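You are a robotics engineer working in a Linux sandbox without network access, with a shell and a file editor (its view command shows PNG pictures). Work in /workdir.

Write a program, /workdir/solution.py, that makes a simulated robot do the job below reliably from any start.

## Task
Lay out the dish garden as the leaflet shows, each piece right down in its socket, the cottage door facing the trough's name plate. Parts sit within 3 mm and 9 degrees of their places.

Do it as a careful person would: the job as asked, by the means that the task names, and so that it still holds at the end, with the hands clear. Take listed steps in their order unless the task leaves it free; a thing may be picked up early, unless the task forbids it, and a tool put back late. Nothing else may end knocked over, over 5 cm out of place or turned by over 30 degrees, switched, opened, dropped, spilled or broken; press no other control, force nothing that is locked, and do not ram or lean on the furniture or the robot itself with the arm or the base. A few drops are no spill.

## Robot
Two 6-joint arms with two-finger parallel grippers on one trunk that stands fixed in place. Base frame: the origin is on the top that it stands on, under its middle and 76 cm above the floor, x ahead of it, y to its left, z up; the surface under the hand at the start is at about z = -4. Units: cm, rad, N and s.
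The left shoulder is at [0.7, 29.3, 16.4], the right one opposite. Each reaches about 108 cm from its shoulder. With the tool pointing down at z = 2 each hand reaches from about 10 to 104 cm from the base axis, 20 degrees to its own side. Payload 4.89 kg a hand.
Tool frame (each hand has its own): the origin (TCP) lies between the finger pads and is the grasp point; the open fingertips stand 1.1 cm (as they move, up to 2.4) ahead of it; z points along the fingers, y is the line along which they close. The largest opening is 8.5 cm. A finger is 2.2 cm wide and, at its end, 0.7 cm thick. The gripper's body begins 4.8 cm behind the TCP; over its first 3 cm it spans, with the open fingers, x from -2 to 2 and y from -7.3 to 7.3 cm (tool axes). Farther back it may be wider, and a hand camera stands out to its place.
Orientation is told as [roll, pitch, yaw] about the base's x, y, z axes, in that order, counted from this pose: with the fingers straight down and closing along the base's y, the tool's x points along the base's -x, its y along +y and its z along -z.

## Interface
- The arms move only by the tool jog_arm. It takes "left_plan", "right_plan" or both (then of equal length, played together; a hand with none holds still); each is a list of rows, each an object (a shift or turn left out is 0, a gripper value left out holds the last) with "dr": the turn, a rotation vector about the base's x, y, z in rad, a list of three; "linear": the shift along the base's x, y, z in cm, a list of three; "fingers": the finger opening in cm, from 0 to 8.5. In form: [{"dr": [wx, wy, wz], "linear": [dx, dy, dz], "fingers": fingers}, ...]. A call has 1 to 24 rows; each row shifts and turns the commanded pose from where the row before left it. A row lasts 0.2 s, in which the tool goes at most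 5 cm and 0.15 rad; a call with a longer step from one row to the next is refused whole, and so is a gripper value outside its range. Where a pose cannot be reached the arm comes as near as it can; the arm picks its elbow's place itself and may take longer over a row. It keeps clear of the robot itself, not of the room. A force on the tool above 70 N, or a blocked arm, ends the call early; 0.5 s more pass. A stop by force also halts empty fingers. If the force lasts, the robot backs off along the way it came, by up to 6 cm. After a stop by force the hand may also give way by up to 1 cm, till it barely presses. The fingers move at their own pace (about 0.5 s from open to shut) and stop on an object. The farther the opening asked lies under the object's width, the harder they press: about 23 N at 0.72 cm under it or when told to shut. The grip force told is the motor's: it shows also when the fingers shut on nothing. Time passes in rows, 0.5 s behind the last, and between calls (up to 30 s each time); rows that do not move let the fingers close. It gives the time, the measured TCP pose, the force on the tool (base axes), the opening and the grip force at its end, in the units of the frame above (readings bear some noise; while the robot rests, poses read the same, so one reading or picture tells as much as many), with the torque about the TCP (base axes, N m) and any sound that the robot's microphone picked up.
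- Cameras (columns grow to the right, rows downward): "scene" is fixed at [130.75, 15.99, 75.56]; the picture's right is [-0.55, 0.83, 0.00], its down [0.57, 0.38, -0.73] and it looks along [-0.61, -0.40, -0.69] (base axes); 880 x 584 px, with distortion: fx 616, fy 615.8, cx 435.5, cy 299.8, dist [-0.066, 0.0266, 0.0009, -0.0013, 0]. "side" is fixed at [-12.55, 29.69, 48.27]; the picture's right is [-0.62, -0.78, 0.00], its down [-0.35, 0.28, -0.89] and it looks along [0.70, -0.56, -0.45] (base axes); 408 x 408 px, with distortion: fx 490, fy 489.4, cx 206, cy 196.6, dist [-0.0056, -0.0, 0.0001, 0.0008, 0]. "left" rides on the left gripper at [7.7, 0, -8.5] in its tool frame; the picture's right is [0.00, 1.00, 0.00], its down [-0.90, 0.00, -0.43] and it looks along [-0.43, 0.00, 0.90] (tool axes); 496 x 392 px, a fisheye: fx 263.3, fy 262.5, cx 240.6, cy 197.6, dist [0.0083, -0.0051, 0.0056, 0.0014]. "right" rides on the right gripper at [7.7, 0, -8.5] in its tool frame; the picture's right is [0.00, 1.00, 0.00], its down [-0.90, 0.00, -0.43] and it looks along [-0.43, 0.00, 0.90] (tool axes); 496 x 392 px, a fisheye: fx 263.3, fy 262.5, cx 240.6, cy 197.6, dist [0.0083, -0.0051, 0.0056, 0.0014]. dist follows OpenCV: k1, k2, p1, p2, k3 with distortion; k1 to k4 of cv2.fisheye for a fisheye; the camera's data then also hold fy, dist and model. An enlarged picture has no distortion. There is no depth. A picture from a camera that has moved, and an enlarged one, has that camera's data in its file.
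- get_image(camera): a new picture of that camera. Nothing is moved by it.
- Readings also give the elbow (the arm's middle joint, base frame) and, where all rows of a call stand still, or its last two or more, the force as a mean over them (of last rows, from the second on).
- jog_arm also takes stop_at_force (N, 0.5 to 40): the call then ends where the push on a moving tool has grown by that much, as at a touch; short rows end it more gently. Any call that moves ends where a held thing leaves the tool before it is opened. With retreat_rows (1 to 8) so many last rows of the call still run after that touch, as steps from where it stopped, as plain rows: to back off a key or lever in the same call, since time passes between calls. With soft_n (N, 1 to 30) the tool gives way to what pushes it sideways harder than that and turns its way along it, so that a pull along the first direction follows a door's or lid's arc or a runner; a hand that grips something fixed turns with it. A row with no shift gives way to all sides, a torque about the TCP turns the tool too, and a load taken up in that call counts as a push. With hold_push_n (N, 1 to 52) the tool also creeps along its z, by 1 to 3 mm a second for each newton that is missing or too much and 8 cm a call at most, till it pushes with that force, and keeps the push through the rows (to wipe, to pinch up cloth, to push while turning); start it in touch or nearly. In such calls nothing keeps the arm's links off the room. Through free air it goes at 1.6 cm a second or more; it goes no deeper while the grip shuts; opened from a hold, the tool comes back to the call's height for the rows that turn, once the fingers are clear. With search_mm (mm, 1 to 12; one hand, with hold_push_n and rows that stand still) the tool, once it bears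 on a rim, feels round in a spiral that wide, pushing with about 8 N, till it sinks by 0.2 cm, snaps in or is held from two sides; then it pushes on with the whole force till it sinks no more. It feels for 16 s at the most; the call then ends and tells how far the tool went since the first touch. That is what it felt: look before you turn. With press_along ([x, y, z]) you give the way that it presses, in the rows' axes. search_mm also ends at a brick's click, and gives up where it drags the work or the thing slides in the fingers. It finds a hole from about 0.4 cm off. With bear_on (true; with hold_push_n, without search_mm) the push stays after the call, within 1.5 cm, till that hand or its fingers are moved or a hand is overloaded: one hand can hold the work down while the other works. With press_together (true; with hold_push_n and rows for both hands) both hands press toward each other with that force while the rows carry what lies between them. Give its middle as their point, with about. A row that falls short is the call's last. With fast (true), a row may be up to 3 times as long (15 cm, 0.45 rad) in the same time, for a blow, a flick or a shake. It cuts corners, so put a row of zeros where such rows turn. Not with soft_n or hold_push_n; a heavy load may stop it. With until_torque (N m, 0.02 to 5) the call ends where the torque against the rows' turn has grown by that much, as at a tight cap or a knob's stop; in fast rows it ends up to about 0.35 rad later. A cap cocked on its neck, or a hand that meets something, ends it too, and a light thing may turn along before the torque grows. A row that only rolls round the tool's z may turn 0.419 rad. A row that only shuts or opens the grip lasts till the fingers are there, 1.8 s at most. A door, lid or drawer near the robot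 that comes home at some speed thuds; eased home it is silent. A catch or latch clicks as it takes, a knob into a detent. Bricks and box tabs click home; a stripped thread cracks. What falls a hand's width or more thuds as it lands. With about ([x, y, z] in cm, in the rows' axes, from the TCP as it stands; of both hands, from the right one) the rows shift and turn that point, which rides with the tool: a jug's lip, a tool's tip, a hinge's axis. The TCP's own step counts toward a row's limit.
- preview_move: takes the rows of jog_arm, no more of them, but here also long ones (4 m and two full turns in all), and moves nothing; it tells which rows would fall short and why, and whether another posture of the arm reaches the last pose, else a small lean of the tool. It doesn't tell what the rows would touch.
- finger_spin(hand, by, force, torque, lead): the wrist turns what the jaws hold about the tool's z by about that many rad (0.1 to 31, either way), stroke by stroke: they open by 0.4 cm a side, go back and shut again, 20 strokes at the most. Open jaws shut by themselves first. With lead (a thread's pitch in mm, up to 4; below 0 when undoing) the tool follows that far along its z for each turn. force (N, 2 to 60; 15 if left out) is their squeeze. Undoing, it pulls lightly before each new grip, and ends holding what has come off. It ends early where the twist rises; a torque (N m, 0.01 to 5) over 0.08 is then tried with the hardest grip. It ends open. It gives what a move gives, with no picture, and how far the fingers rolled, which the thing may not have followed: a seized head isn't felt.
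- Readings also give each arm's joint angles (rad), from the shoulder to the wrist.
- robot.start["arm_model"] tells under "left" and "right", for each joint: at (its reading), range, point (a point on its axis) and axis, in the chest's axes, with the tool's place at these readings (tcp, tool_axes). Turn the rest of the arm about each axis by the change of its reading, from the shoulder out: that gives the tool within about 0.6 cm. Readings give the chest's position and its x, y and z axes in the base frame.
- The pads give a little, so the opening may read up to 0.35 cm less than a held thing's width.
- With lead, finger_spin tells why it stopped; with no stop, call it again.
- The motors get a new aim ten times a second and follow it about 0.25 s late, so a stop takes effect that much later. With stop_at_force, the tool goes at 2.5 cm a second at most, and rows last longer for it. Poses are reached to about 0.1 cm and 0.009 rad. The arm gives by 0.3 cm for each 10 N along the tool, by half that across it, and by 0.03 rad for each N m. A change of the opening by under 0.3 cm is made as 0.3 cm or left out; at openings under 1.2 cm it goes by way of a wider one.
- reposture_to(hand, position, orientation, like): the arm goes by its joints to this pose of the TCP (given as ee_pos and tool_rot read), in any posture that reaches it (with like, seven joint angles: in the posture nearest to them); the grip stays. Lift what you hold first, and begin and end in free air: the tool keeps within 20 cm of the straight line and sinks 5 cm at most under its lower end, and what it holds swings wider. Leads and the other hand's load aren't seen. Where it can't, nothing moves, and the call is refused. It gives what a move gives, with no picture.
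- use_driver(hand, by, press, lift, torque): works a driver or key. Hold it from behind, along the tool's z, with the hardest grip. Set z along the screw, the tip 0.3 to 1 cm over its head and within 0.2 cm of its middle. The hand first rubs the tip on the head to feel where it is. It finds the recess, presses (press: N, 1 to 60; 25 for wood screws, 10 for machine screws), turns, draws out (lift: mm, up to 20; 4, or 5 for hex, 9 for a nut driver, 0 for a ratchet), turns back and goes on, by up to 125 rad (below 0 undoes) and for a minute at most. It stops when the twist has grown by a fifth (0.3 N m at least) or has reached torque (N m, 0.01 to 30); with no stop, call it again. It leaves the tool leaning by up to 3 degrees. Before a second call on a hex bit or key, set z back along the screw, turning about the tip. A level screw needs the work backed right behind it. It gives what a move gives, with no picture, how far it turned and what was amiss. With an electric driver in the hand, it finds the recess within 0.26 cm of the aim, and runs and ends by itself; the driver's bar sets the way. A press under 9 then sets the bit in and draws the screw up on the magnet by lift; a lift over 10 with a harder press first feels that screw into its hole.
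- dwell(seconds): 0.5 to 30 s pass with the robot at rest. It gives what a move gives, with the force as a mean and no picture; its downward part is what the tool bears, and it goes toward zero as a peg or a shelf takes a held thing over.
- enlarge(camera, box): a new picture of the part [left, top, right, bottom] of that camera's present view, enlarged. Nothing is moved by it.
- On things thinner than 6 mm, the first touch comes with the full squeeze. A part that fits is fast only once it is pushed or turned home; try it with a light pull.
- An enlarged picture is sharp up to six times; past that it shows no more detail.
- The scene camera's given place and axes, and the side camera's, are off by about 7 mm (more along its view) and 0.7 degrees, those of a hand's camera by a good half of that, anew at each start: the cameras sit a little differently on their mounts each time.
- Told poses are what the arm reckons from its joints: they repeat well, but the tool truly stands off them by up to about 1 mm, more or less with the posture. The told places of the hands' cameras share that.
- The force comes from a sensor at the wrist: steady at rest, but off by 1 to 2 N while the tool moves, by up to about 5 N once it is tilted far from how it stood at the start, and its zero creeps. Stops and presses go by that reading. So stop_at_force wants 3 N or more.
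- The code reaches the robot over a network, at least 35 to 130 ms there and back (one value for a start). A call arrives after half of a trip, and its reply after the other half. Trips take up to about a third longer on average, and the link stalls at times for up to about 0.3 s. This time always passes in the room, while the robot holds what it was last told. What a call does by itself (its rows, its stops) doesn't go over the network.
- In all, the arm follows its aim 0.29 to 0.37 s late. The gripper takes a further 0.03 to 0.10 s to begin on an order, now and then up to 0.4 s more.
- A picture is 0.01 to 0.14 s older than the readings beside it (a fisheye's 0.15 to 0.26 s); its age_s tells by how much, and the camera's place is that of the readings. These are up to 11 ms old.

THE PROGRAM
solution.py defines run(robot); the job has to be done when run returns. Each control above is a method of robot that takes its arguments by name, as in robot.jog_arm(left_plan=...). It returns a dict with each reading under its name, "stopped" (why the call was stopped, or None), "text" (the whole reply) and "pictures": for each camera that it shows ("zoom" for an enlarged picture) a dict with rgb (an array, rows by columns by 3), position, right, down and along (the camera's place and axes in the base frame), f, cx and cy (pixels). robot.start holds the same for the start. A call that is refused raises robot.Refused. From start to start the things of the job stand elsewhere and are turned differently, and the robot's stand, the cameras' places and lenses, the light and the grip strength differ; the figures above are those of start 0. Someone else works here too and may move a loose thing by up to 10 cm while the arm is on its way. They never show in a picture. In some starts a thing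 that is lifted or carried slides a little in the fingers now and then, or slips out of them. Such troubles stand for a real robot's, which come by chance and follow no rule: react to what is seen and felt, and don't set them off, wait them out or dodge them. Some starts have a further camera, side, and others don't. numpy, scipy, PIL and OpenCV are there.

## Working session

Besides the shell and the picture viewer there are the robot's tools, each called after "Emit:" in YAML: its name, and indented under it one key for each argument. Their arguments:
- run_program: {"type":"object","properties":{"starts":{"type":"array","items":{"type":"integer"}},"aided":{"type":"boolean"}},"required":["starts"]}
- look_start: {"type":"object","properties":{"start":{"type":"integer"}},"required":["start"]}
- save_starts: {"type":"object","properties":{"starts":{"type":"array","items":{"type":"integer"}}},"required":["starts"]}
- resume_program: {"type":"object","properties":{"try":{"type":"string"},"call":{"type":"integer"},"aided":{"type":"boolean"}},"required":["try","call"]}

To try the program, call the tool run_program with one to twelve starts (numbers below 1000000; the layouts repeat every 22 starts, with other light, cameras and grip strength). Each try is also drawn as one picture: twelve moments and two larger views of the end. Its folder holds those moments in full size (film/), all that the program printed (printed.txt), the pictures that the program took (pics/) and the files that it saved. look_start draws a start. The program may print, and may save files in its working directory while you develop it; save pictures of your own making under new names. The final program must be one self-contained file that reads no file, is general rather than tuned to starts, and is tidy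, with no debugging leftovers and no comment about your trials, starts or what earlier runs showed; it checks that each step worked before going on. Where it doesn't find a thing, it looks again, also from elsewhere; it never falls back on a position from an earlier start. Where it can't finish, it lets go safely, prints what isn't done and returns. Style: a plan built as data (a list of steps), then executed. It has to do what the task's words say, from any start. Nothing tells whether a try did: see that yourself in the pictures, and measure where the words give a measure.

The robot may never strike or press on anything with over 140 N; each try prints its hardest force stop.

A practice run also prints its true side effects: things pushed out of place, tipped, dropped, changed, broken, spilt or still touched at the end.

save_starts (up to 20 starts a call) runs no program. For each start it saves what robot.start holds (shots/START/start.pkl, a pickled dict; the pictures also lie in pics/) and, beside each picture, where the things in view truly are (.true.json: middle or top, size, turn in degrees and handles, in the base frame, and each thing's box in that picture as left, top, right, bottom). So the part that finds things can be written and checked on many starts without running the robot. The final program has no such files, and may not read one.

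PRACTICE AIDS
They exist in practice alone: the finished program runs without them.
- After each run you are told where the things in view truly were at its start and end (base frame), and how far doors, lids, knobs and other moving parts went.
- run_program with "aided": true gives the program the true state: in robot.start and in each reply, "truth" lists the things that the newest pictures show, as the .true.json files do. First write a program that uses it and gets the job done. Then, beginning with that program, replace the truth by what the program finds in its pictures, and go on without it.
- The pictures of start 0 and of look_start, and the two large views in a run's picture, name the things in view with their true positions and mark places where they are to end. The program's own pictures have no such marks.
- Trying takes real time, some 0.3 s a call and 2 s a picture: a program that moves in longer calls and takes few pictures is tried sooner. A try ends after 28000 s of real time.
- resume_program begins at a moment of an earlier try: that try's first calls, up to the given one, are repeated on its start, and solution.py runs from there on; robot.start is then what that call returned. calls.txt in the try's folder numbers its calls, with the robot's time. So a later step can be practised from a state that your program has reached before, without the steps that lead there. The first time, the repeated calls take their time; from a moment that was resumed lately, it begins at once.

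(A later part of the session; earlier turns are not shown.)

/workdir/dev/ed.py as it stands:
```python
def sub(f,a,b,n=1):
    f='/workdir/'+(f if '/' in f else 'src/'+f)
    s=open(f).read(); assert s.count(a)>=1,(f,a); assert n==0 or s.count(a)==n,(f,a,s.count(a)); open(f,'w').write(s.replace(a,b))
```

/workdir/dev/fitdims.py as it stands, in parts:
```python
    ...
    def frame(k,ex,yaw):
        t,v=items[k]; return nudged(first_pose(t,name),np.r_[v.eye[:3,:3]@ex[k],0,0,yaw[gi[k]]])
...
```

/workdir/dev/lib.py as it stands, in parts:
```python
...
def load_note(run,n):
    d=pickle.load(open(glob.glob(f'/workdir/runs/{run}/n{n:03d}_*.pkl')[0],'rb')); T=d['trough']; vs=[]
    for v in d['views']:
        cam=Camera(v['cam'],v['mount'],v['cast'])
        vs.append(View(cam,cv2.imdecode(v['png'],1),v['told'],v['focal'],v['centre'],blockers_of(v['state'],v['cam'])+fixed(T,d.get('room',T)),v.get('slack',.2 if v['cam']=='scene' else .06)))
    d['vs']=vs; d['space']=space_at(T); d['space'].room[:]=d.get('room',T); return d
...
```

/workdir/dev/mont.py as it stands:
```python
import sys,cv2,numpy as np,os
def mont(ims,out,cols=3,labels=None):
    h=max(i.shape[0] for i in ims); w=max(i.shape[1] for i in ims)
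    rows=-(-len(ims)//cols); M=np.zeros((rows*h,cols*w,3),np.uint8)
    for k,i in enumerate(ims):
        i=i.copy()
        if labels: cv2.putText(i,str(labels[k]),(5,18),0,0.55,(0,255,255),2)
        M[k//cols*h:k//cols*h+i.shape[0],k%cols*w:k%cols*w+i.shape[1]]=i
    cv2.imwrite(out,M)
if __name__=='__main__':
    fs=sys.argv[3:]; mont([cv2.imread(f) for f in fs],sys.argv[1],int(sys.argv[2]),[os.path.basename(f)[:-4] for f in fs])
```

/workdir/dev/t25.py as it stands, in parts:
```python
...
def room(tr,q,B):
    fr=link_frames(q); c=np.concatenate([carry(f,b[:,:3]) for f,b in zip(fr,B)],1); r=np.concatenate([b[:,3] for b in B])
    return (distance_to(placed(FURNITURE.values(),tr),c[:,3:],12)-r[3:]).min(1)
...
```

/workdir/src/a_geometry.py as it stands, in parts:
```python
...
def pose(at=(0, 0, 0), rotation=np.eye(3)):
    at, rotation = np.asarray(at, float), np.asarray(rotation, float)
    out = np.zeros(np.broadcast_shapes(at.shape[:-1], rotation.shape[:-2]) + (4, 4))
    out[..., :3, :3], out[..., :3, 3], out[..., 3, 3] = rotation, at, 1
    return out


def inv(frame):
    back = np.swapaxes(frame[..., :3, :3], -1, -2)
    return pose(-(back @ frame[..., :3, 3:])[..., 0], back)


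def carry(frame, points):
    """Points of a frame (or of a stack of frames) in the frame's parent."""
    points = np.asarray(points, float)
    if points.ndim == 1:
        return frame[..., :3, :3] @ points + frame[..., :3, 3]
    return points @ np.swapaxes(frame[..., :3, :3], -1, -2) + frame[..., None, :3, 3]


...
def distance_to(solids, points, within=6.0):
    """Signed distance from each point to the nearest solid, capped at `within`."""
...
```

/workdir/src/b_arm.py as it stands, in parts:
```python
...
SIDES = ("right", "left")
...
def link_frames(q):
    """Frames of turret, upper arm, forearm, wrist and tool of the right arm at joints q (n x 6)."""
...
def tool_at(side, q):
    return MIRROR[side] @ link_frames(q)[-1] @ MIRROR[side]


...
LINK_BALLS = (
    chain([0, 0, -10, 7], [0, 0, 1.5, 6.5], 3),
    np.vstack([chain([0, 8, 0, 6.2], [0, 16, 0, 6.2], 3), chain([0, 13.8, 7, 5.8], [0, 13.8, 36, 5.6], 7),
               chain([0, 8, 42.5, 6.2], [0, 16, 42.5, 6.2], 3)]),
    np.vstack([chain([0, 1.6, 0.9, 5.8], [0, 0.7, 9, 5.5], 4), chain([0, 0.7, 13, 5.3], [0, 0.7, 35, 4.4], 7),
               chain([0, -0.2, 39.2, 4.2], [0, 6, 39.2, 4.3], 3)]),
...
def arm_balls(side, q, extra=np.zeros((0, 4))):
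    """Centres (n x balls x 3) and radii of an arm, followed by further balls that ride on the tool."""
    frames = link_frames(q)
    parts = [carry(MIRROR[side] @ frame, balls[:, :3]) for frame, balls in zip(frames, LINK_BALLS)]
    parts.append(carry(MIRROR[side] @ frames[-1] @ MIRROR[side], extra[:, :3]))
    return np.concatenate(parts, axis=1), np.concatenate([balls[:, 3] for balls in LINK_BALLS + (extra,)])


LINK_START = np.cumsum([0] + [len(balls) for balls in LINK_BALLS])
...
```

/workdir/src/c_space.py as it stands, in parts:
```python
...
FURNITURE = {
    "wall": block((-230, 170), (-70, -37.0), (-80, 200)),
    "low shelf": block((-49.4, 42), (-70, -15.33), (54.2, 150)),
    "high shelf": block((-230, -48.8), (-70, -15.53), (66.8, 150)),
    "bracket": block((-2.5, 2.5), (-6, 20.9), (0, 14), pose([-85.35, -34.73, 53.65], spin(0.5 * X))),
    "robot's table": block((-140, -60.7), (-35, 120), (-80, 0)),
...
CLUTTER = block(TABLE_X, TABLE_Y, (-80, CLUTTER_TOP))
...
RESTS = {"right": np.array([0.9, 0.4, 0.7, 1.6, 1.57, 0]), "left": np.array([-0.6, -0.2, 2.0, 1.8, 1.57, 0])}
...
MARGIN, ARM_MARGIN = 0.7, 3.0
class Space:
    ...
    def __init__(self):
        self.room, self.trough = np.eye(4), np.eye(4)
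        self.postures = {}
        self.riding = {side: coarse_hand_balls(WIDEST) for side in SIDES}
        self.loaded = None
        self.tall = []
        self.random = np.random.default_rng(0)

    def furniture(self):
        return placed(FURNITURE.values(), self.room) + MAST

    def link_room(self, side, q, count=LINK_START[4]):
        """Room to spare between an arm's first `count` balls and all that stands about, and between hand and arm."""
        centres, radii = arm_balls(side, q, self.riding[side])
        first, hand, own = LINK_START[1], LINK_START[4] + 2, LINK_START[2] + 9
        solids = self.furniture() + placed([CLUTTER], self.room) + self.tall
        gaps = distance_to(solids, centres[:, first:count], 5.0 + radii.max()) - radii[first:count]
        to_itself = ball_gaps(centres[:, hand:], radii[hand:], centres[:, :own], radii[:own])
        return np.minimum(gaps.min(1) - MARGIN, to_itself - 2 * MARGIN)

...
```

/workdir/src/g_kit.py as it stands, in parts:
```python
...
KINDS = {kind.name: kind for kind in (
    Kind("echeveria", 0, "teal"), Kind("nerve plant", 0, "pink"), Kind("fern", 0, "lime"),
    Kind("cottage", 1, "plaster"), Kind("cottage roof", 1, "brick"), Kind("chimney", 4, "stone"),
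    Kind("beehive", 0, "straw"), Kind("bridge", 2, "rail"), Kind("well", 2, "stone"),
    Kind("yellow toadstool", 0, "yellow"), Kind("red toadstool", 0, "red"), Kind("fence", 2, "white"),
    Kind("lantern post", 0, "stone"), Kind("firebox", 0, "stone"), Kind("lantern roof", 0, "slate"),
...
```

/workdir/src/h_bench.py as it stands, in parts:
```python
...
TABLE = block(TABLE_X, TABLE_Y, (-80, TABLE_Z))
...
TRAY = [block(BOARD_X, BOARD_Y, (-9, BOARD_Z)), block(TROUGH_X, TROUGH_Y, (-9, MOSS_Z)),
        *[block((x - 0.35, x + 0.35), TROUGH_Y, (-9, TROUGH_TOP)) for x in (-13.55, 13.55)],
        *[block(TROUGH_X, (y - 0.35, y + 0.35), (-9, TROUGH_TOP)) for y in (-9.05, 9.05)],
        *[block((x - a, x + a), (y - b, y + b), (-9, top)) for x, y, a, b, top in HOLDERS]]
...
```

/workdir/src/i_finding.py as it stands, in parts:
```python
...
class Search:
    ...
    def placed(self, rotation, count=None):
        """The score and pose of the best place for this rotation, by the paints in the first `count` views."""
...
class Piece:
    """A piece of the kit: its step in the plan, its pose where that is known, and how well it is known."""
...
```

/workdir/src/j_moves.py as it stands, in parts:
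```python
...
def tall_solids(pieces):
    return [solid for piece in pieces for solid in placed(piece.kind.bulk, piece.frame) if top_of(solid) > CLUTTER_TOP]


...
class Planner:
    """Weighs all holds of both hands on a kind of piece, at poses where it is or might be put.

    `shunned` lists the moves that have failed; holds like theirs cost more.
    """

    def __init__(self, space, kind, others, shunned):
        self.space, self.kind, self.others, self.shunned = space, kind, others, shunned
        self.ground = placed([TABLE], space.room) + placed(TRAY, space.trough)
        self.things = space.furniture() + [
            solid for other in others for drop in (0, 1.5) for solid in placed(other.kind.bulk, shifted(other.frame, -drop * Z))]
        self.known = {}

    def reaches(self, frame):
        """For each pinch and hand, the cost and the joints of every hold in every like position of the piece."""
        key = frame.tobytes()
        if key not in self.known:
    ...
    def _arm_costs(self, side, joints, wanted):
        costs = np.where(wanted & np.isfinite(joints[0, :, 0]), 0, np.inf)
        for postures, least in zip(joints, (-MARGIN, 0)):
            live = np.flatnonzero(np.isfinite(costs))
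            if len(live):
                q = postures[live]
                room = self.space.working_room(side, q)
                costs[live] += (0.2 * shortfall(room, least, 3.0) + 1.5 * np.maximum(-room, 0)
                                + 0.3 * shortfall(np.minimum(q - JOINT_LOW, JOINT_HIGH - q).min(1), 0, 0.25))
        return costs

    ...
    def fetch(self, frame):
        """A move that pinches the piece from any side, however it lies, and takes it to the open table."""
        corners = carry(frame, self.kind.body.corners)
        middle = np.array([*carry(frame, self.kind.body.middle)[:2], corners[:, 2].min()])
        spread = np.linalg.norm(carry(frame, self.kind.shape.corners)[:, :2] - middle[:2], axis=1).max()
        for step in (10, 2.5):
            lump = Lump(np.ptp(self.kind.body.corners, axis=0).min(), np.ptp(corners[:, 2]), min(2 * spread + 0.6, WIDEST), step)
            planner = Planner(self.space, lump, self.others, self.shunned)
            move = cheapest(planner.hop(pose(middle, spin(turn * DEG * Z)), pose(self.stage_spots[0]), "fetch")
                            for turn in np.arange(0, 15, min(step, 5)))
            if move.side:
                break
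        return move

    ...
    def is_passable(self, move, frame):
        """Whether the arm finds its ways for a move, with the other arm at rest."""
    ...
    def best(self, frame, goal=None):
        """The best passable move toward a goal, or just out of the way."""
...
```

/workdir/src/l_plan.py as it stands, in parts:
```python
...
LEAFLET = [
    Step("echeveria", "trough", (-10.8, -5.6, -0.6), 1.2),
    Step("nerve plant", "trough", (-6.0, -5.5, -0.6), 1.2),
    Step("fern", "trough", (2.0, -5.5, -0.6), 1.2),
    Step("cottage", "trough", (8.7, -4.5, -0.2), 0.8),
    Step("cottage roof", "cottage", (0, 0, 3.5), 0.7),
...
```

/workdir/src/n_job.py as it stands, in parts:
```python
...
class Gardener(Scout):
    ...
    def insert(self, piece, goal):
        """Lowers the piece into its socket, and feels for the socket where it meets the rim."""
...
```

```bash
cd /workdir; cat > dev/t58.py <<'E'
exec(open('/workdir/dev/lib.py').read())
d=load_note('020_start50',int(sys.argv[1])); sp=d['space']; sp.postures={k:v.copy() for k,v in RESTS.items()}
P=[Piece(KINDS[k],None,f) for k,f,s in d['pieces'] if f is not None and k!='firebox']
sp.tall=tall_solids(P); fr=d['frame']; k=KINDS['firebox']
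pl=Planner(sp,k,P,[]); t0=time.time()
_a=Planner._arm_costs
def spy(self,side,joints,wanted):
    live=np.flatnonzero(wanted&np.isfinite(joints[0,:,0]))
    if len(live) and side=='right' and tool_at(side,joints[0,live[0]])[0,0,3]>100:
        q=joints[0,live]; c,r=arm_balls(side,q,sp.riding[side]); a,b=LINK_START[1],LINK_START[4]
        G={n:(distance_to(s,c[:,a:b],20)-r[a:b]).min(1) for n,s in dict(furn=sp.furniture(),clutter=placed([CLUTTER],sp.room),tall=sp.tall).items()}
        for j in np.argsort(-G['furn'])[:3]: print(len(live),q[j],{n:round(float(g[j]),2) for n,g in G.items()},(c[j,27]-sp.room[:3,3]))
    return _a(self,side,joints,wanted)
Planner._arm_costs=spy
m=pl.fetch(fr); print(m.side,m.cost,time.time()-t0)
if m.side: print(pl.is_passable(m,fr),m.postures)
E
python dev/t58.py 31|tail -19;python dev/t58.py 144 | tail -19
```

```text
429 [ 0.03  1.55  0.13  2.26  1.9  -2.69] {'furn': -0.32, 'clutter': 3.22, 'tall': 13.8} [  7.46 -20.56  12.75]
429 [0.03 1.55 0.13 2.26 1.9  0.45] {'furn': -0.32, 'clutter': 3.22, 'tall': 13.8} [  7.46 -20.56  12.75]
429 [0.03 1.57 0.11 2.3  1.92 0.44] {'furn': -0.63, 'clutter': 2.26, 'tall': 13.8} [  7.47 -20.42  11.88]
415 [0.02 1.51 0.23 2.33 1.87 0.41] {'furn': -0.87, 'clutter': 3.08, 'tall': 13.8} [  7.1  -21.12  12.64]
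415 [ 0.02  1.51  0.23  2.33  1.87 -2.73] {'furn': -0.87, 'clutter': 3.08, 'tall': 13.8} [  7.1  -21.12  12.64]
415 [ 0.02  1.52  0.2   2.32  1.87 -2.73] {'furn': -1.02, 'clutter': 2.88, 'tall': 13.8} [  7.23 -21.18  12.44]
385 [ 0.01  1.51  0.19  2.27  1.82 -2.77] {'furn': -1.23, 'clutter': 4.08, 'tall': 13.8} [  7.32 -22.06  13.57]
385 [0.01 1.51 0.19 2.27 1.82 0.37] {'furn': -1.23, 'clutter': 4.08, 'tall': 13.8} [  7.32 -22.06  13.57]
385 [0.01 1.48 0.28 2.32 1.82 0.38] {'furn': -1.23, 'clutter': 3.74, 'tall': 13.8} [  6.91 -21.87  13.23]
374 [0.   1.49 0.23 2.25 1.78 0.34] {'furn': -1.56, 'clutter': 4.74, 'tall': 13.8} [  7.2  -22.77  14.16]
374 [ 0.    1.49  0.23  2.25  1.78 -2.81] {'furn': -1.56, 'clutter': 4.74, 'tall': 13.8} [  7.2  -22.77  14.16]
374 [0.   1.48 0.26 2.32 1.79 0.33] {'furn': -1.75, 'clutter': 3.97, 'tall': 13.8} [  7.02 -22.61  13.49]
399 [ 0.06  1.59  0.14  2.39  2.02 -2.63] {'furn': 0.2, 'clutter': -0.15, 'tall': 13.8} [  7.14 -18.17   9.58]
399 [ 0.06  1.61  0.12  2.43  2.05 -2.65] {'furn': 0.04, 'clutter': -0.95, 'tall': 13.8} [  7.12 -17.94   8.87]
399 [ 0.06  1.57  0.2   2.48  2.05 -2.65] {'furn': 0.01, 'clutter': -1.38, 'tall': 13.8} [  6.82 -17.73   8.43]
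419 [0.04 1.55 0.2  2.39 1.97 0.48] {'furn': -0.23, 'clutter': 0.87, 'tall': 13.8} [  7.08 -19.2   10.55]
419 [ 0.04  1.55  0.2   2.39  1.97 -2.66] {'furn': -0.23, 'clutter': 0.87, 'tall': 13.8} [  7.08 -19.2   10.55]
419 [ 0.05  1.57  0.16  2.42  1.99 -2.68] {'furn': -0.34, 'clutter': 0.32, 'tall': 13.8} [  7.16 -19.08  10.09]
None inf 4.816857099533081
421 [0.03 1.54 0.15 2.27 1.9  0.45] {'furn': -0.33, 'clutter': 3.2, 'tall': -0.53} [  7.42 -20.56  12.74]
421 [ 0.03  1.54  0.15  2.27  1.9  -2.69] {'furn': -0.33, 'clutter': 3.2, 'tall': -0.53} [  7.42 -20.56  12.74]
421 [0.03 1.56 0.13 2.31 1.92 0.44] {'furn': -0.64, 'clutter': 2.24, 'tall': -1.26} [  7.43 -20.42  11.86]
410 [0.02 1.5  0.22 2.27 1.85 0.42] {'furn': -0.7, 'clutter': 3.84, 'tall': 0.37} [  7.2  -21.31  13.31]
410 [ 0.02  1.5   0.22  2.27  1.85 -2.72] {'furn': -0.7, 'clutter': 3.84, 'tall': 0.37} [  7.2  -21.31  13.31]
410 [0.02 1.54 0.15 2.28 1.87 0.41] {'furn': -0.87, 'clutter': 3.42, 'tall': -0.07} [  7.45 -21.32  12.98]
379 [0.01 1.51 0.2  2.28 1.82 0.37] {'furn': -1.24, 'clutter': 4.06, 'tall': 0.85} [  7.28 -22.06  13.55]
379 [ 0.01  1.51  0.2   2.28  1.82 -2.77] {'furn': -1.24, 'clutter': 4.06, 'tall': 0.85} [  7.28 -22.06  13.55]
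379 [ 0.01  1.47  0.29  2.32  1.82 -2.77] {'furn': -1.24, 'clutter': 3.72, 'tall': 0.69} [  6.86 -21.87  13.21]
372 [0.   1.48 0.24 2.25 1.78 0.34] {'furn': -1.56, 'clutter': 4.73, 'tall': 1.77} [  7.15 -22.77  14.15]
372 [ 0.    1.48  0.24  2.25  1.78 -2.81] {'furn': -1.56, 'clutter': 4.73, 'tall': 1.77} [  7.15 -22.77  14.15]
372 [0.   1.52 0.18 2.27 1.79 0.33] {'furn': -1.74, 'clutter': 4.29, 'tall': 1.39} [  7.4  -22.78  13.81]
385 [ 0.06  1.58  0.16  2.4   2.02 -2.63] {'furn': 0.19, 'clutter': -0.17, 'tall': -3.08} [  7.09 -18.17   9.56]
385 [ 0.06  1.6   0.14  2.44  2.05 -2.65] {'furn': 0.03, 'clutter': -0.97, 'tall': -3.73} [  7.08 -17.95   8.85]
385 [ 0.06  1.57  0.21  2.48  2.05 -2.65] {'furn': 0.0, 'clutter': -1.4, 'tall': -3.7} [  6.78 -17.73   8.41]
411 [0.04 1.58 0.1  2.29 1.95 0.49] {'furn': -0.08, 'clutter': 2.02, 'tall': -1.64} [  7.45 -19.64  11.61]
411 [ 0.04  1.58  0.1   2.29  1.95 -2.65] {'furn': -0.08, 'clutter': 2.02, 'tall': -1.64} [  7.45 -19.64  11.61]
411 [ 0.04  1.58  0.12  2.34  1.97 -2.67] {'furn': -0.23, 'clutter': 1.24, 'tall': -2.04} [  7.37 -19.42  10.93]
None inf 4.542978763580322
```

```bash
cd /workdir; python - <<'E'
import sys; sys.path.insert(0,'dev')
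from ed import sub
sub('c_space.py','''        self.tall = []
''','''        self.clutter, self.tall = CLUTTER, []
''')
sub('c_space.py','placed([CLUTTER], self.room) + self.tall','placed([self.clutter], self.room) + self.tall')
sub('j_moves.py','''    `shunned` lists the moves that have failed; holds like theirs cost more.
    """

    def __init__(self, space, kind, others, shunned):
        self.space, self.kind, self.others, self.shunned = space, kind, others, shunned
''','''    `shunned` lists the moves that have failed; holds like theirs cost more. At a hold, the arm may give up
    this much of its margin: `spare`.
    """

    def __init__(self, space, kind, others, shunned, spare=MARGIN):
        self.space, self.kind, self.others, self.shunned, self.spare = space, kind, others, shunned, spare
''')
sub('j_moves.py','zip(joints, (-MARGIN, 0))','zip(joints, (-self.spare, 0))')
sub('j_moves.py','''        for step in (10, 2.5):
''','''        bare = copy(self.space)
        bare.clutter = TABLE
        bare.tall = self.ground[1:] + [solid for other in self.others for solid in placed(other.kind.bulk, other.frame)]
        for step, spare in ((10, MARGIN), (2.5, MARGIN + 0.3)):
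''')
sub('j_moves.py','planner = Planner(self.space, lump, self.others, self.shunned)','planner = Planner(bare, lump, self.others, self.shunned, spare)')
E
python dev/t58.py 31|tail -5;python dev/t58.py 33|tail -5;python dev/t58.py 35|tail -5; cat dev/t47.py; for s in 53 55 62; do grep -B2 leant runs/020_start$s/out.txt | cut -c1-220; done
```

```text
right 5.3445783127445115 4.60159707069397
True [[ 0.06  1.45  0.22  2.38  2.05 -2.65]
 [ 0.06  1.61  0.12  2.43  2.05 -2.65]
 [ 0.65  0.75  1.71  3.17  2.03 -2.67]
 [ 0.65  0.91  1.69  3.32  2.03 -2.67]]
right 5.3375495144730705 4.551607847213745
True [[ 0.06  1.45  0.22  2.38  2.05 -2.65]
 [ 0.06  1.61  0.12  2.43  2.05 -2.65]
 [ 0.65  0.75  1.71  3.17  2.03 -2.67]
 [ 0.65  0.91  1.69  3.32  2.03 -2.67]]
right 5.32446913475862 4.611178398132324
True [[ 0.06  1.45  0.22  2.38  2.05 -2.65]
 [ 0.06  1.61  0.12  2.43  2.05 -2.65]
 [ 0.65  0.75  1.71  3.17  2.03 -2.67]
 [ 0.65  0.91  1.69  3.32  2.03 -2.67]]
exec(open('/workdir/dev/lib.py').read())
run=sys.argv[1]
names=list(FURNITURE)
for n in map(int,sys.argv[2:]):
    d=load_note(run,n); S=d['state']; sp=d['space']
    q=np.delete(S['right_joint angles'],2); print(n,'q',q,'tcp',S['right_ee_pos'],'elbow',S['right_elbow'])
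    c,r=arm_balls('right',q)
    for nm,s in zip(names,placed(FURNITURE.values(),sp.room)):
        g=distance_to([s],c[0],50)-r
        if g.min()<6: k=g.argmin(); print('  ',nm,round(g.min(),2),'ball',k,c[0,k],'room',carry(inv(sp.room),c[0,k]),LINK_START)
 66 t371 c188 confirm beehive q 0.90 foot [23.63 15.16 -2.8 ] tilt 0.0 yaw 11 S True | TRUE err [ 0.02 -0.03  0.05] tilt 0 yaw 91.0 foot -2.8
 67 t371 c188 move beehive right seat w2.60 cost 2.7 tilts 40/40 cam low tip-foot [ 0.82 -0.    1.99] 
   ! 190 None {'the right forearm leant on something, up to 14 N': ''}
   ! 191 None {'the right forearm leant on something, up to 24 N': ''}
   ! 192 None {'the right forearm leant on something, up to 26 N': ''}
 68 t380 c192 gripped 2.43 2.60 [2.7, 0.1, -0.2] 
   ! 193 None {'the right forearm leant on something, up to 26 N': ''}
 38 t238 c101 confirm nerve plant q 0.90 foot [ 23.28 -17.3   -2.77] tilt 86.7 yaw -29  True | TRUE err [ 0.08 -0.   -0.12] tilt 87 yaw 12.0 foot -4.7
 39 t238 c101 move nerve plant right stage w2.40 cost 7.3 tilts 28/20 cam low tip-foot [0.   0.   1.68] 
   ! 103 None {'the right forearm leant on something, up to 5 N': ''}
   ! 105 None {'the right forearm leant on something, up to 5 N': ''}
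 64 t380 c197 confirm beehive q 0.71 foot [ 28.02 -19.61  -4.01] tilt 0.0 yaw 21 S True | TRUE err [-0.04  0.16  0.04] tilt 0 yaw 170.0 foot -4.0
 65 t380 c197 move beehive right stage w2.60 cost 5.1 tilts 30/30 cam low tip-foot [ 0.07 -0.27  1.09] 
   ! 199 None {'the right forearm leant on something, up to 6 N': ''}
```

```bash
cd /workdir; ls runs/020_start53 | grep -v "^n[0-9]"; sed -n 188,195p runs/020_start53/calls.txt | cut -c1-300; ls runs/020_start53/film | head -20; ls runs/020_start53/pics | head -5
```

```text
calls.txt
end.json
film
film.png
out.txt
pics
printed.txt
solution.py
188 371.0 s enlarge
189 372.7 s jog_arm
190 376.6 s jog_arm
191 378.0 s jog_arm
192 380.1 s jog_arm
193 381.9 s jog_arm
194 383.4 s jog_arm
195 389.0 s jog_arm
00_0s.png
01_25s.png
02_83s.png
03_117s.png
04_155s.png
05_221s.png
06_281s.png
07_393s.png
08_496s.png
09_618s.png
10_846s.png
11_883s.png
000_left.json
000_left.png
000_right.json
000_right.png
000_scene.json
```

```bash
cd /workdir; cat > dev/t59.py <<'E'
exec(open('/workdir/dev/lib.py').read())
def nominal(T):
    G={}; out=[]
    for s in LEAFLET: g=np.array(s.foot)+G.get(s.on,0); G[s.piece]=g; out.append(T@pose(g))
    return out
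run,n,name=sys.argv[1],int(sys.argv[2]),sys.argv[3]
d=load_note(run,n); sp=d['space']; S=d['state']; sp.postures={s:np.delete(S[s+'_joint angles'],2) for s in SIDES}
P=[Piece(KINDS[k],None,f) for k,f,s in d['pieces'] if f is not None]
me=[p for p in P if p.kind.name==name][0]; me.frame=d['frame']
sp.tall=tall_solids(P); N=nominal(sp.trough)
m=Planner(sp,me.kind,[p for p in P if p is not me],[]).best(me.frame,N[[s.piece for s in LEAFLET].index(name)])
print(m.side,m.purpose,m.cost,m.postures[:2],'now',sp.postures[m.side])
for q in np.linspace(m.postures[0],m.postures[1],3):
    c,r=arm_balls(m.side,q); print('q',q)
    for nm,s in [(a,placed([b],sp.room)) for a,b in FURNITURE.items()]+[(p.kind.name,placed(p.kind.bulk,p.frame)) for p in P]+[('tray',placed(TRAY,sp.trough))]:
        g=(distance_to(s,c[0],50)-r)[3:LINK_START[4]]
        if g.min()<3: k=g.argmin()+3; print('  ',nm,round(g.min(),2),'ball',k,'room',carry(inv(sp.room),c[0,k]),r[k])
print(LINK_START)
E
python dev/t59.py 020_start53 66 beehive; python dev/t59.py 020_start55 38 'nerve plant'; python dev/t59.py 020_start62 64 beehive
```

```text
right seat 2.738068352182327 [[0.25 1.32 0.41 2.43 1.62 0.05]
 [0.25 1.41 0.41 2.52 1.62 0.05]] now [0.28 1.36 0.34 2.38 1.71 0.18]
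q [0.25 1.32 0.41 2.43 1.62 0.05]
q [0.25 1.37 0.41 2.48 1.62 0.05]
q [0.25 1.41 0.41 2.52 1.62 0.05]
   cottage roof 2.77 ball 27 room [ 3.6  -2.91 13.14] 4.2
   chimney 1.59 ball 27 room [ 3.6  -2.91 13.14] 4.2
[ 0  3 16 30 35 41]
right stage 7.314037279963419 [[0.01 1.38 0.14 1.79 1.97 1.53]
 [0.01 1.41 0.28 1.97 1.97 1.53]] now [0.   1.39 0.1  1.77 1.95 1.53]
q [0.01 1.38 0.14 1.79 1.97 1.53]
q [0.01 1.4  0.21 1.88 1.97 1.53]
   leaflet 2.75 ball 19 room [-22.99 -21.63  23.52] 5.5
q [0.01 1.41 0.28 1.97 1.97 1.53]
   leaflet 0.8 ball 27 room [  7.02 -22.34  18.19] 4.2
[ 0  3 16 30 35 41]
right stage 5.227323583124903 [[-0.05  1.24  0.45  2.05  1.97  0.82]
 [-0.05  1.33  0.5   2.18  1.97  0.82]] now [-0.01  1.35  0.27  1.95  2.19  1.03]
q [-0.05  1.24  0.45  2.05  1.97  0.82]
q [-0.05  1.28  0.48  2.11  1.97  0.82]
   leaflet 2.46 ball 27 room [ 10.3  -22.19  20.95] 4.2
q [-0.05  1.33  0.5   2.18  1.97  0.82]
   leaflet 0.42 ball 27 room [ 10.18 -22.19  16.7 ] 4.2
[ 0  3 16 30 35 41]
```

```bash
cd /workdir; cat dev/mk.sh; cat > solution.py <<'E'
def run(robot):
    s = robot.start
    print({k: v for k, v in s.items() if k.startswith("right")})
    r = robot.dwell(seconds=0.5)
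    print(r["text"])
    robot.get_image(camera="scene")
    robot.enlarge(camera="scene", box=[330, 180, 630, 400])
    try:
        robot.get_image(camera="side")
    except Exception as e:
        print(e)
    robot.get_image(camera="left")
E
```

```text
#!/bin/bash
cd /workdir; (for f in src/[a-z]_*.py; do cat $f; echo; echo; done; cat $1) > solution.py; python -m py_compile solution.py
```

Emit:
resume_program:
  try: "020_start53"
  call: 192
  aided: true

```text
start 53: the program ran to its end; ended at 382 s after 5 calls; force stops 0; side effects: garden chimney is still touched; garden hive is still touched; picture: runs/021_start53/film.png
truly, at the start (base frame, cm): cottage middle [48.5, -31.8, -0.7], turned -180.0 degrees; cottage roof middle [30.4, -3.6, -1.1], turned 74.0 degrees; cottage chimney middle [40.6, -2.3, -2.3], turned 53.0 degrees; plug fern middle [99.9, -18.7, 0.1], turned 63.0 degrees; garden toadstool middle [60.6, -0.7, -1.9], turned -170.0 degrees; picket fence middle [40.5, -24.5, -0.8], turned -180.0 degrees; wishing well middle [58.0, -20.8, -0.1], turned -137.0 degrees; plug nerve plant middle [88.2, -5.6, -0.3], turned -9.0 degrees; lantern post middle [37.8, -11.1, -0.6], turned -26.0 degrees; picket fence middle [40.5, -17.4, -0.8], turned 180.0 degrees; garden bridge middle [58.7, -30.5, -0.9], turned -117.0 degrees; lantern firebox middle [96.6, -34.7, -1.6], turned -91.0 degrees; garden toadstool middle [45.9, -6.7, -0.7], turned -59.0 degrees; plug echeveria middle [54.9, -9.4, -0.2], turned 55.0 degrees; lantern roof middle [53.8, -2.1, -2.2], turned 32.0 degrees; straw beehive middle [103.4, -4.1, -0.8], turned 91.0 degrees
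truly, at the end (base frame, cm): cottage middle [88.5, -23.9, 1.9], turned -180.0 degrees; cottage roof middle [88.5, -23.9, 5.0], turned -180.0 degrees; cottage chimney middle [87.2, -23.9, 6.7], turned 1.0 degrees; plug fern middle [81.8, -24.7, 2.3], turned -79.0 degrees; garden toadstool middle [60.6, -0.7, -1.9], turned -170.0 degrees; picket fence middle [40.5, -24.5, -0.8], turned 180.0 degrees; wishing well middle [58.0, -20.8, -0.1], turned -137.0 degrees; plug nerve plant middle [73.7, -25.0, 1.9], turned -125.0 degrees; lantern post middle [37.8, -11.1, -0.6], turned -26.0 degrees; picket fence middle [40.5, -17.4, -0.8], turned 180.0 degrees; garden bridge middle [58.7, -30.5, -0.9], turned -117.0 degrees; lantern firebox middle [96.6, -34.7, -1.6], turned -91.0 degrees; garden toadstool middle [45.9, -6.7, -0.7], turned -59.0 degrees; plug echeveria middle [69.2, -24.9, 2.0], turned 48.0 degrees; lantern roof middle [53.8, -2.1, -2.2], turned 32.0 degrees; straw beehive middle [103.4, -4.1, -0.7], turned 91.0 degrees
{'right_ee_pos': [102.74, -4.21, 1.53], 'right_tool_rot': [-0.009, -0.708, 0.194], 'right_force': [2.7, 0.1, -0.2], 'right_mean force': [2.76, -0.06, -0.04], 'right_moment': [0.0, 0.32, 0.02], 'right_opening': 2.43, 'right_grasp_force': 37.4, 'right_joint angles': [0.255, 1.407, 0.0, 0.421, 2.534, 1.62, 0.047], 'right_elbow': [46.38, -30.81, 23.28], "right joints allow a turn about the tool's z of": [2.967, -2.967]}
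clock: 381.1
left_ee_pos: [46.35, 53.37, 24.99]
left_tool_rot: [-0.002, 0.0, 0.599]
left_force: [0.4, 0.1, -0.2]
left_mean force: [0.18, 0.15, -0.37]
left_moment: [-0.02, 0.07, 0.0]
left_opening: 8.51
left_grasp_force: 0.0
left_joint angles: [-0.6, -0.199, 0.0, 1.998, 1.798, 1.569, -0.002]
left_elbow: [-0.62, 36.68, 58.1]
right_ee_pos: [102.74, -4.21, 1.52]
right_tool_rot: [-0.009, -0.708, 0.194]
right_force: [3.0, -0.3, 0.2]
right_mean force: [2.78, -0.09, -0.05]
right_moment: [0.05, 0.39, 0.06]
right_opening: 2.43
right_grasp_force: 37.1
right_joint angles: [0.255, 1.407, 0.0, 0.421, 2.534, 1.62, 0.047]
right_elbow: [46.38, -30.81, 23.28]
the right forearm leant on something, up to 26 N
chest position: [-0.0, 0.0, 16.41]
chest axes: [[1.0, 0.0, 0.0008], [0.0, 1.0, -0.0002], [-0.0008, 0.0002, 1.0]]
```

```bash
cd /workdir; ls runs/021_start53/pics; python - <<'E'
import cv2,glob,numpy as np
f=sorted(glob.glob('runs/021_start53/pics/*.png')); ims=[cv2.imread(x) for x in f if 'zoom' in x or 'side' in x or 'scene' in x][-3:]
cv2.imwrite('v/a.jpg',np.hstack([cv2.resize(i,(int(i.shape[1]*560/i.shape[0]),560)) for i in ims]))
E
```

```text
228_scene.json
228_scene.png
229_zoom.json
229_zoom.png
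230_side.json
230_side.png
231_left.json
231_left.png
```

View /workdir/v/a.jpg

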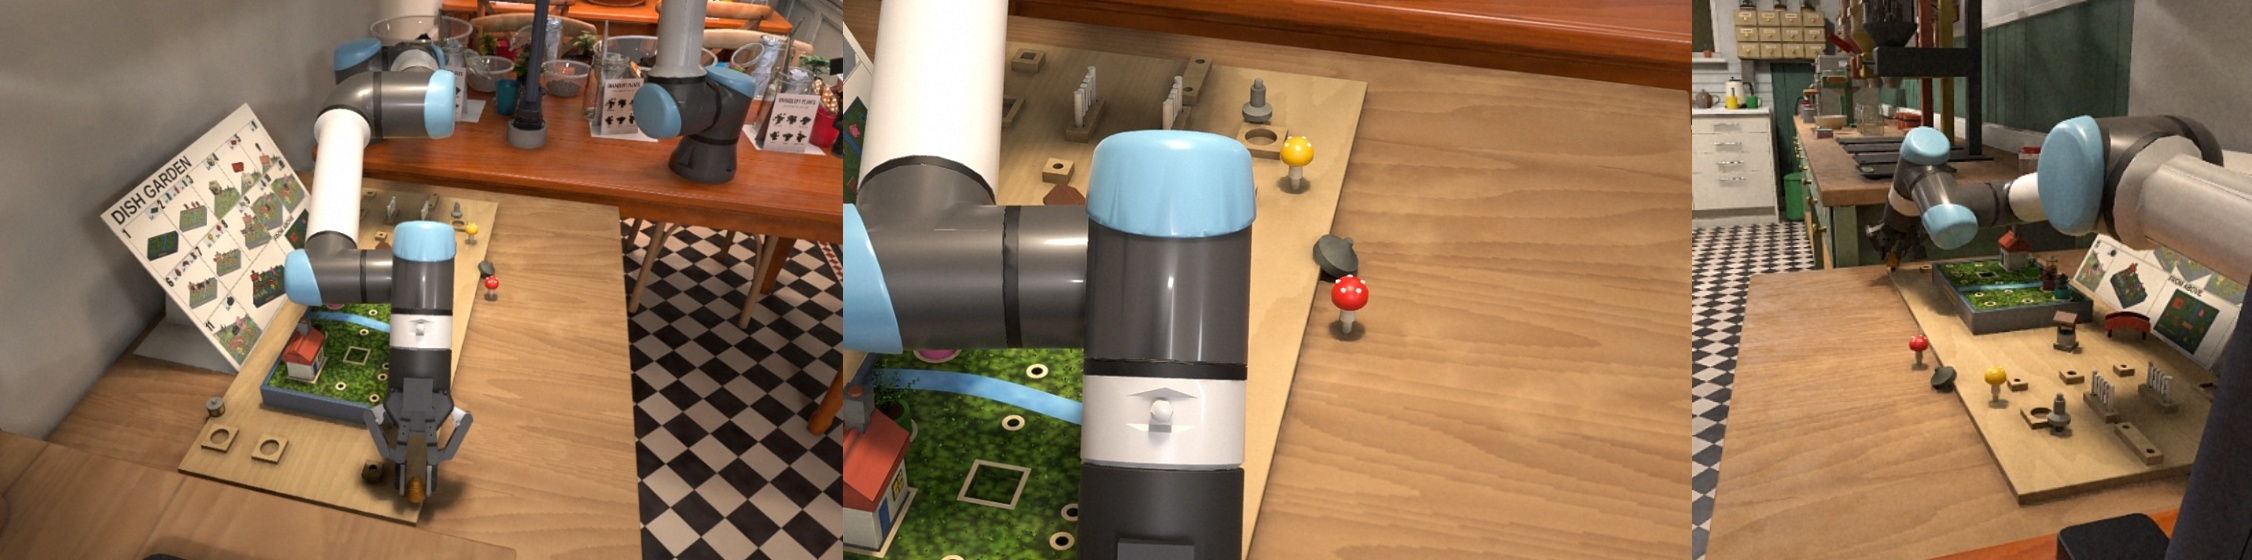

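```bash
cd /workdir; cat > dev/t60.py <<'E'
exec(open('/workdir/dev/lib.py').read())
q=np.array([0.255,1.407,0.421,2.534,1.62,0.047]); F=link_frames(q)
print('tool',F[-1][0,:3,3],'elbow',F[2][0,:3,3])
P=np.array([[87.2+i*.7,-23.9+j*.7,8.35] for i in (-1,1) for j in (-1,1)])
print('in forearm',carry(inv(F[2][0]),P)); print('in wrist',carry(inv(F[3][0]),P))
print(LINK_BALLS[2]); 
# leaflet cases
for q,room in (([0.01,1.41,0.28,1.97,1.97,1.53],load_note('020_start55',38)['space'].room),([-0.05,1.33,0.5,2.18,1.97,0.82],load_note('020_start62',64)['space'].room)):
    Ff=link_frames(np.array(q))[2][0]; L=placed([FURNITURE['leaflet']],room)[0]
    n=Ff[:3,:3].T@L.frame[:3,2]; c=carry(inv(Ff),L.frame[:3,3]-L.half[2]*L.frame[:3,2]+0.3*L.frame[:3,2])
    print('leaflet normal in forearm',n,'face dist from (0,0,39.2)',n@(c-[0,0,39.2]))
    e=carry(inv(Ff),carry(L.frame,np.array([[L.half[0],y,-L.half[2]+.3] for y in np.linspace(-1,1,200)*L.half[1]]))); j=np.linalg.norm(e-[0,0,39.2],axis=1).argmin(); print('  edge nearest',e[j],np.linalg.norm(e[j]-[0,0,39.2]))
E
python dev/t60.py; cat dev/exp3.py
```

```text
tool [102.72  -4.17   1.46] elbow [ 46.58 -31.42  23.34]
in forearm [[ 4.23 -3.47 42.84]
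 [ 4.14 -2.11 43.18]
 [ 3.89 -3.82 44.15]
 [ 3.8  -2.47 44.49]]
in wrist [[ -1.4  -16.87  -5.4 ]
 [ -1.13 -15.51  -5.63]
 [ -0.37 -17.22  -6.28]
 [ -0.1  -15.87  -6.51]]
[[ 0.    1.6   0.9   5.8 ]
 [ 0.    1.3   3.6   5.7 ]
 [ 0.    1.    6.3   5.6 ]
 [ 0.    0.7   9.    5.5 ]
 [ 0.    0.7  13.    5.3 ]
 [ 0.    0.7  16.67  5.15]
 [ 0.    0.7  20.33  5.  ]
 [ 0.    0.7  24.    4.85]
 [ 0.    0.7  27.67  4.7 ]
 [ 0.    0.7  31.33  4.55]
 [ 0.    0.7  35.    4.4 ]
 [ 0.   -0.2  39.2   4.2 ]
 [ 0.    2.9  39.2   4.25]
 [ 0.    6.   39.2   4.3 ]]
leaflet normal in forearm [ 0.49 -0.87  0.05] face dist from (0,0,39.2) 5.925263491154139
  edge nearest [ 2.72 -5.16 41.25] 6.181044990063577
leaflet normal in forearm [ 0.46 -0.87  0.17] face dist from (0,0,39.2) 4.980810415712456
  edge nearest [ 2.72 -4.39 38.65] 5.1892799286866245
def note(*a, **k): pass
def run(robot):
    np.set_printoptions(precision=2, suppress=True, linewidth=200)
    out = open('out.txt', 'w')
    g = Gardener(robot); rig = g.rig; sp = g.space
    T = find_trough(replace(rig.look('scene'), blockers=[]))
    O = np.array([79.8, -19.275, 0]); stand = np.round((T[:3, 3] - O) / 5) * 5; stand[2] = 0
    sp.trough[:] = sp.room[:] = pose(O + stand); print(stand, file=out, flush=True)
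    five = stand[1] < -1
    # pictures with the left hand
    for eye, target in (([-30, 25, 35], [-35, -25, 55]), ([-10, 15, 40], [-40, -25, 55]), ([-35, 15, 30], [-10, -30, 25])):
        eye, target = carry(sp.room, eye), carry(sp.room, target)
        z = unit(target - eye); best = None
        for roll in np.arange(0, 6.28, 0.3):
            x = unit(np.cross(z, Z)); R = np.column_stack([x, np.cross(z, x), z]) @ spin(roll * Z)
            q, ok = joints_for('left', pose(eye, R) @ inv(CAMERA_IN_TOOL))
            if ok[0] and sp.travel_room('left', q)[0] > 0.5:
                c = joint_distance(q[0], sp.postures['left'])
                if best is None or c < best[0]: best = c, q[0]
        print('view', best, file=out, flush=True)
        if best:
            with suppress(Setback):
                g.go(best[1]); rig.look('left')
    g.go(RESTS['left']); g.side = 'right'; g.unfold()
    def to(q):
        q0 = sp.postures['right']
        n = 2 + int(joint_distance(q0, q) / 2)
        tools = tool_at('right', np.linspace(q0, q, n)[1:])
        batch = [rig.tool('right'), *tools, tools[-1]]
        rows = [{"linear": (b[:3, 3] - a[:3, 3]).tolist(), "dr": turn_of(b[:3, :3] @ a[:3, :3].T).tolist()} for a, b in zip(batch, batch[1:])]
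        rig.take(robot.jog_arm(right_plan=rows))
        return {k: v for k, v in rig.reading.items() if 'leant' in k or 'reach' in k or 'sound' in k}
    def gap(name, q):
        c, r = arm_balls('right', q)
        gaps = distance_to(placed([FURNITURE[name]], sp.room), c[0], 30.) - r
        return gaps.min(), gaps.argmin(), carry(inv(sp.room), c[0, gaps.argmin()])
    if five:
        probes = [('low shelf', [p, 0.85, 1.1, 2.0, 1.57, 0], [0, -1, 1, 0, 0, 0]) for p in (0.0, -0.08, -0.16, 0.08, 0.16)]
    else:
        probes = [('leaflet', [p, 0.85, 0.93, 1.6, 1.04, -1.69], [0, 1, 0, 1, 0, 0]) for p in (-0.09, -0.06, -0.12)]
        probes += [('leaflet', [p, 1.25, 0.3, 2.2, 2.17, 0.96], [0, 1, 0, 1.5, 0, 0]) for p in (0.04, 0.0)]
    for name, q0, way in probes:
        q0, way = np.array(q0), np.array(way)
        try: g.go(q0)
        except Setback as e:
            print('no', q0, e, file=out, flush=True); continue
        t = 0
        while gap(name, q0 + t * way)[0] > 2.2 and t < 0.5: t += 0.002
        while t < 0.5 and tool_at('right', q0 + t * way)[0, 2, 3] > 1.5:
            hit = to(q0 + t * way); q = sp.postures['right']; G = gap(name, q)
            print(name, hit, rig.reading['stopped'], np.round(q, 3).tolist(), round(G[0], 2), G[1], G[2], 'elbow', np.array(rig.reading['right_elbow']) - O - stand, file=out, flush=True)
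            if any('leant' in k for k in hit) or rig.reading['stopped'] or G[0] < -1.5:
                rig.look('scene'); break
            g0 = gap(name, q0 + t * way)[0]
            while gap(name, q0 + t * way)[0] > g0 - 0.25 and t < 0.5: t += 0.001
        to(q0)
```

```bash
cd /workdir; cat runs/019_start0/out.txt | sed 's/np.float64//g' | cut -c1-200; grep -l leant runs/01[3-8]*/out.txt; grep -B2 -h leant runs/018*/out.txt | cut -c1-170 | head -40
```

```text
[0. 0. 0.]
view ((75.553497802846), array([ 0.22,  0.29,  2.04,  4.  ,  0.42, -0.6 ]))
view None
view ((27.436760668188253), array([0.37, 0.42, 1.86, 3.25, 0.56, 0.59]))
leaflet {} None [-0.091, 0.951, 0.939, 1.716, 1.038, -1.688] 2.21 27 [ -2.3  -29.45  28.8 ] elbow [-39.3  -25.13  41.11]
leaflet {} None [-0.089, 0.963, 0.92, 1.698, 1.044, -1.695] 2.08 27 [ -1.91 -29.34  28.64] elbow [-38.98 -25.12  40.7 ]
leaflet {} None [-0.091, 0.96, 0.937, 1.723, 1.038, -1.689] 1.65 27 [ -2.17 -29.46  28.22] elbow [-39.   -25.23  40.8 ]
leaflet {'the right forearm leant on something, up to 6 N': ''} None [-0.089, 0.97, 0.923, 1.716, 1.044, -1.686] 1.48 27 [ -1.86 -29.35  28.02] elbow [-38.8  -25.12  40.41]
leaflet {} None [-0.061, 0.969, 0.932, 1.719, 1.037, -1.686] 2.12 27 [ -1.83 -27.32  27.76] elbow [-38.8  -24.11  40.51]
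leaflet {} None [-0.061, 0.976, 0.93, 1.726, 1.037, -1.686] 1.76 27 [ -1.73 -27.33  27.33] elbow [-38.59 -24.15  40.2 ]
leaflet {} None [-0.058, 0.977, 0.93, 1.73, 1.045, -1.691] 1.84 27 [ -1.7  -27.11  27.26] elbow [-38.59 -24.15  40.2 ]
leaflet {} None [-0.061, 0.988, 0.927, 1.728, 1.038, -1.696] 1.17 27 [ -1.56 -27.34  26.57] elbow [-38.41 -24.22  39.79]
leaflet {} None [-0.061, 0.99, 0.932, 1.742, 1.037, -1.686] 0.93 27 [ -1.61 -27.33  26.24] elbow [-38.3  -24.12  39.72]
leaflet {} None [-0.058, 0.995, 0.932, 1.749, 1.045, -1.691] 0.84 27 [ -1.55 -27.12  25.88] elbow [-38.19 -24.11  39.62]
leaflet {} None [-0.061, 1.002, 0.929, 1.751, 1.037, -1.686] 0.41 27 [ -1.45 -27.34  25.48] elbow [-37.99 -24.23  39.29]
leaflet {} None [-0.059, 1.012, 0.915, 1.737, 1.044, -1.693] 0.38 27 [ -1.16 -27.22  25.27] elbow [-37.81 -24.12  38.9 ]
leaflet {} None [-0.059, 1.007, 0.941, 1.78, 1.042, -1.691] 0.08 27 [ -1.57 -27.19  24.68] elbow [-37.9  -24.12  39.1 ]
leaflet {} None [-0.059, 1.011, 0.941, 1.791, 1.035, -1.698] -0.07 27 [ -1.54 -27.19  24.39] elbow [-37.79 -24.22  39.  ]
leaflet {} None [-0.119, 0.956, 0.922, 1.691, 1.04, -1.695] 2.34 27 [ -2.25 -31.48  29.07] elbow [-39.19 -26.12  40.89]
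leaflet {} None [-0.122, 0.955, 0.937, 1.716, 1.033, -1.689] 1.88 27 [ -2.47 -31.67  28.58] elbow [-39.31 -26.2   40.99]
leaflet {'the right forearm leant on something, up to 5 N': ''} None [-0.119, 0.962, 0.93, 1.717, 1.045, -1.682] 1.61 27 [ -2.27 -31.48  28.34] elbow [-39.1  -26.13  40.71]
leaflet {} None [0.04, 1.445, 0.281, 2.468, 2.171, 0.965] 2.18 27 [  7.04 -19.69  15.68] elbow [-31.7 -20.3  21.7]
leaflet {} None [0.04, 1.438, 0.307, 2.487, 2.171, 0.965] 1.96 27 [  6.88 -19.7   15.24] elbow [-31.7  -20.34  22.01]
leaflet {} None [0.038, 1.445, 0.305, 2.499, 2.164, 0.955] 1.58 27 [  6.89 -19.86  14.76] elbow [-31.72 -20.43  21.7 ]
leaflet {} None [0.04, 1.456, 0.304, 2.52, 2.166, 0.955] 1.3 27 [  6.86 -19.7   13.91] elbow [-31.58 -20.33  21.28]
leaflet {} None [0.042, 1.468, 0.29, 2.513, 2.175, 0.963] 1.23 27 [  6.93 -19.53  13.48] elbow [-31.61 -20.23  20.71]
leaflet {} None [0.04, 1.471, 0.297, 2.524, 2.173, 0.962] 0.84 27 [  6.87 -19.7   12.96] elbow [-31.61 -20.3   20.6 ]
leaflet {} None [0.04, 1.482, 0.29, 2.532, 2.169, 0.965] 0.53 27 [  6.89 -19.7   12.34] elbow [-31.49 -20.33  20.19]
leaflet {} None [0.04, 1.482, 0.311, 2.564, 2.169, 0.953] 0.13 27 [  6.71 -19.7   11.54] elbow [-31.49 -20.33  20.19]
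leaflet {'the right forearm leant on something, up to 7 N': ''} None [0.04, 1.491, 0.305, 2.571, 2.171, 0.963] -0.11 27 [  6.72 -19.7   11.04] elbow [-31.5  -20.32  19.8 ]
leaflet {} None [0.002, 1.368, 0.297, 2.37, 2.171, 0.96] 2.26 27 [  6.86 -22.76  21.28] elbow [-32.19 -22.02  25.01]
leaflet {} None [0.0, 1.368, 0.311, 2.391, 2.166, 0.962] 1.85 27 [  6.8  -22.93  20.74] elbow [-32.19 -22.02  24.9 ]
leaflet {} None [0.0, 1.381, 0.298, 2.391, 2.168, 0.962] 1.58 27 [  6.91 -22.93  20.19] elbow [-32.11 -22.02  24.51]
leaflet {} None [0.0, 1.388, 0.298, 2.407, 2.173, 0.956] 1.31 27 [  6.93 -22.93  19.63] elbow [-32.   -22.02  24.09]
leaflet {} None [0.0, 1.4, 0.286, 2.407, 2.173, 0.956] 1.06 27 [  7.02 -22.93  19.13] elbow [-31.89 -22.04  23.6 ]
leaflet {} None [0.0, 1.4, 0.304, 2.429, 2.169, 0.96] 0.71 27 [  6.93 -22.93  18.43] elbow [-31.89 -22.04  23.6 ]
leaflet {} None [-0.002, 1.408, 0.295, 2.431, 2.169, 0.96] 0.43 27 [  7.   -23.09  18.13] elbow [-31.89 -22.04  23.2 ]
leaflet {} None [0.0, 1.41, 0.314, 2.466, 2.169, 0.96] 0.13 27 [  6.89 -22.93  17.23] elbow [-31.79 -22.02  23.2 ]
leaflet {} None [-0.002, 1.424, 0.288, 2.442, 2.168, 0.96] -0.07 27 [  7.05 -23.09  17.11] elbow [-31.8  -22.04  22.59]
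leaflet {'the right forearm leant on something, up to 4 N': ''} None [0.0, 1.422, 0.311, 2.475, 2.169, 0.96] -0.29 27 [  6.92 -22.93  16.38] elbow [-31.8  -22.02  22.71]
runs/013_start6/out.txt
runs/014_start6/out.txt
runs/016_start6/out.txt
runs/018_start0/out.txt
runs/018_start5/out.txt
 22 t94 c43 confirm fern q 0.84 foot [ 24.51 -18.54  -2.93] tilt 85.1 yaw -144  True | TRUE err [ 0.17 -0.09 -0.18] tilt 85 yaw -37.0 foot -5.3
 23 t94 c43 move fern right fetch w2.40 cost 1.1 tilts 40/40 cam low tip-foot [0.15 0.71 1.83] 
   ! 45 None {'the right forearm leant on something, up to 6 N': ''}
--
 57 t339 c161 gripped 5.41 5.40 [0.9, -0.2, 0.9] 
 58 t360 c170 sight cottage roof q 0.78 foot [ 8.86 -4.55  4.89] tilt 1.3 yaw 0  moved [ 0.02 -0.04  0.01] 0.91 | TRUE err [-0.07  0.05 -0.06] tilt 1 yaw 180.0 foot 4.9 R
   ! 173 stopped in row 14 (right hand): the force on the tool changed by as much as was asked; the commanded pose now lies on the row's line, as far along as the tool go
 59 t366 c173 touch [0.03 0.07 0.03] [-0.1, -0.3, 0.4] True 
   ! 174 None {'the right forearm leant on something, up to 8 N': ''}
   ! 175 None {'the right forearm leant on something, up to 6 N': ''}
--
 64 t374 c180 sight cottage roof q 0.82 foot [ 8.7  -4.4   4.97] tilt 0.7 yaw -0  moved [0.02 0.06 0.01] 0.22 | TRUE err [ 0.04 -0.    0.02] tilt 0 yaw 180.0 foot 5.0 REG
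 65 t381 c183 touch [ 0.02 -0.03 -0.04] [-0.5, -0.8, 0.1] True 
   ! 185 None {'the right forearm leant on something, up to 12 N': ''}
 66 t383 c187 check cottage roof q 0.87 foot [ 8.75 -4.47  3.32] tilt 0.2 yaw -0  off [0.05 0.03 0.02] | TRUE err [ 0.07  0.04 -0.03] tilt 0 yaw 180.0 foot 3.3 REG [('tra
 67 t383 c187 move chimney right seat w1.40 cost 2.6 tilts 10/10 cam low tip-foot [ 0.1  -0.    2.16] 
   ! 188 None {'the right forearm leant on something, up to 19 N': ''}
```

```bash
cd /workdir; cat > solution.py <<'E'
def run(robot):
    s = robot.start
    print({k: v for k, v in s.items() if k.startswith("right_j") or k in ("right_ee_pos", "right_elbow") or "leant" in k})
    robot.get_image(camera="scene")
E
```

```text
(no output)
```

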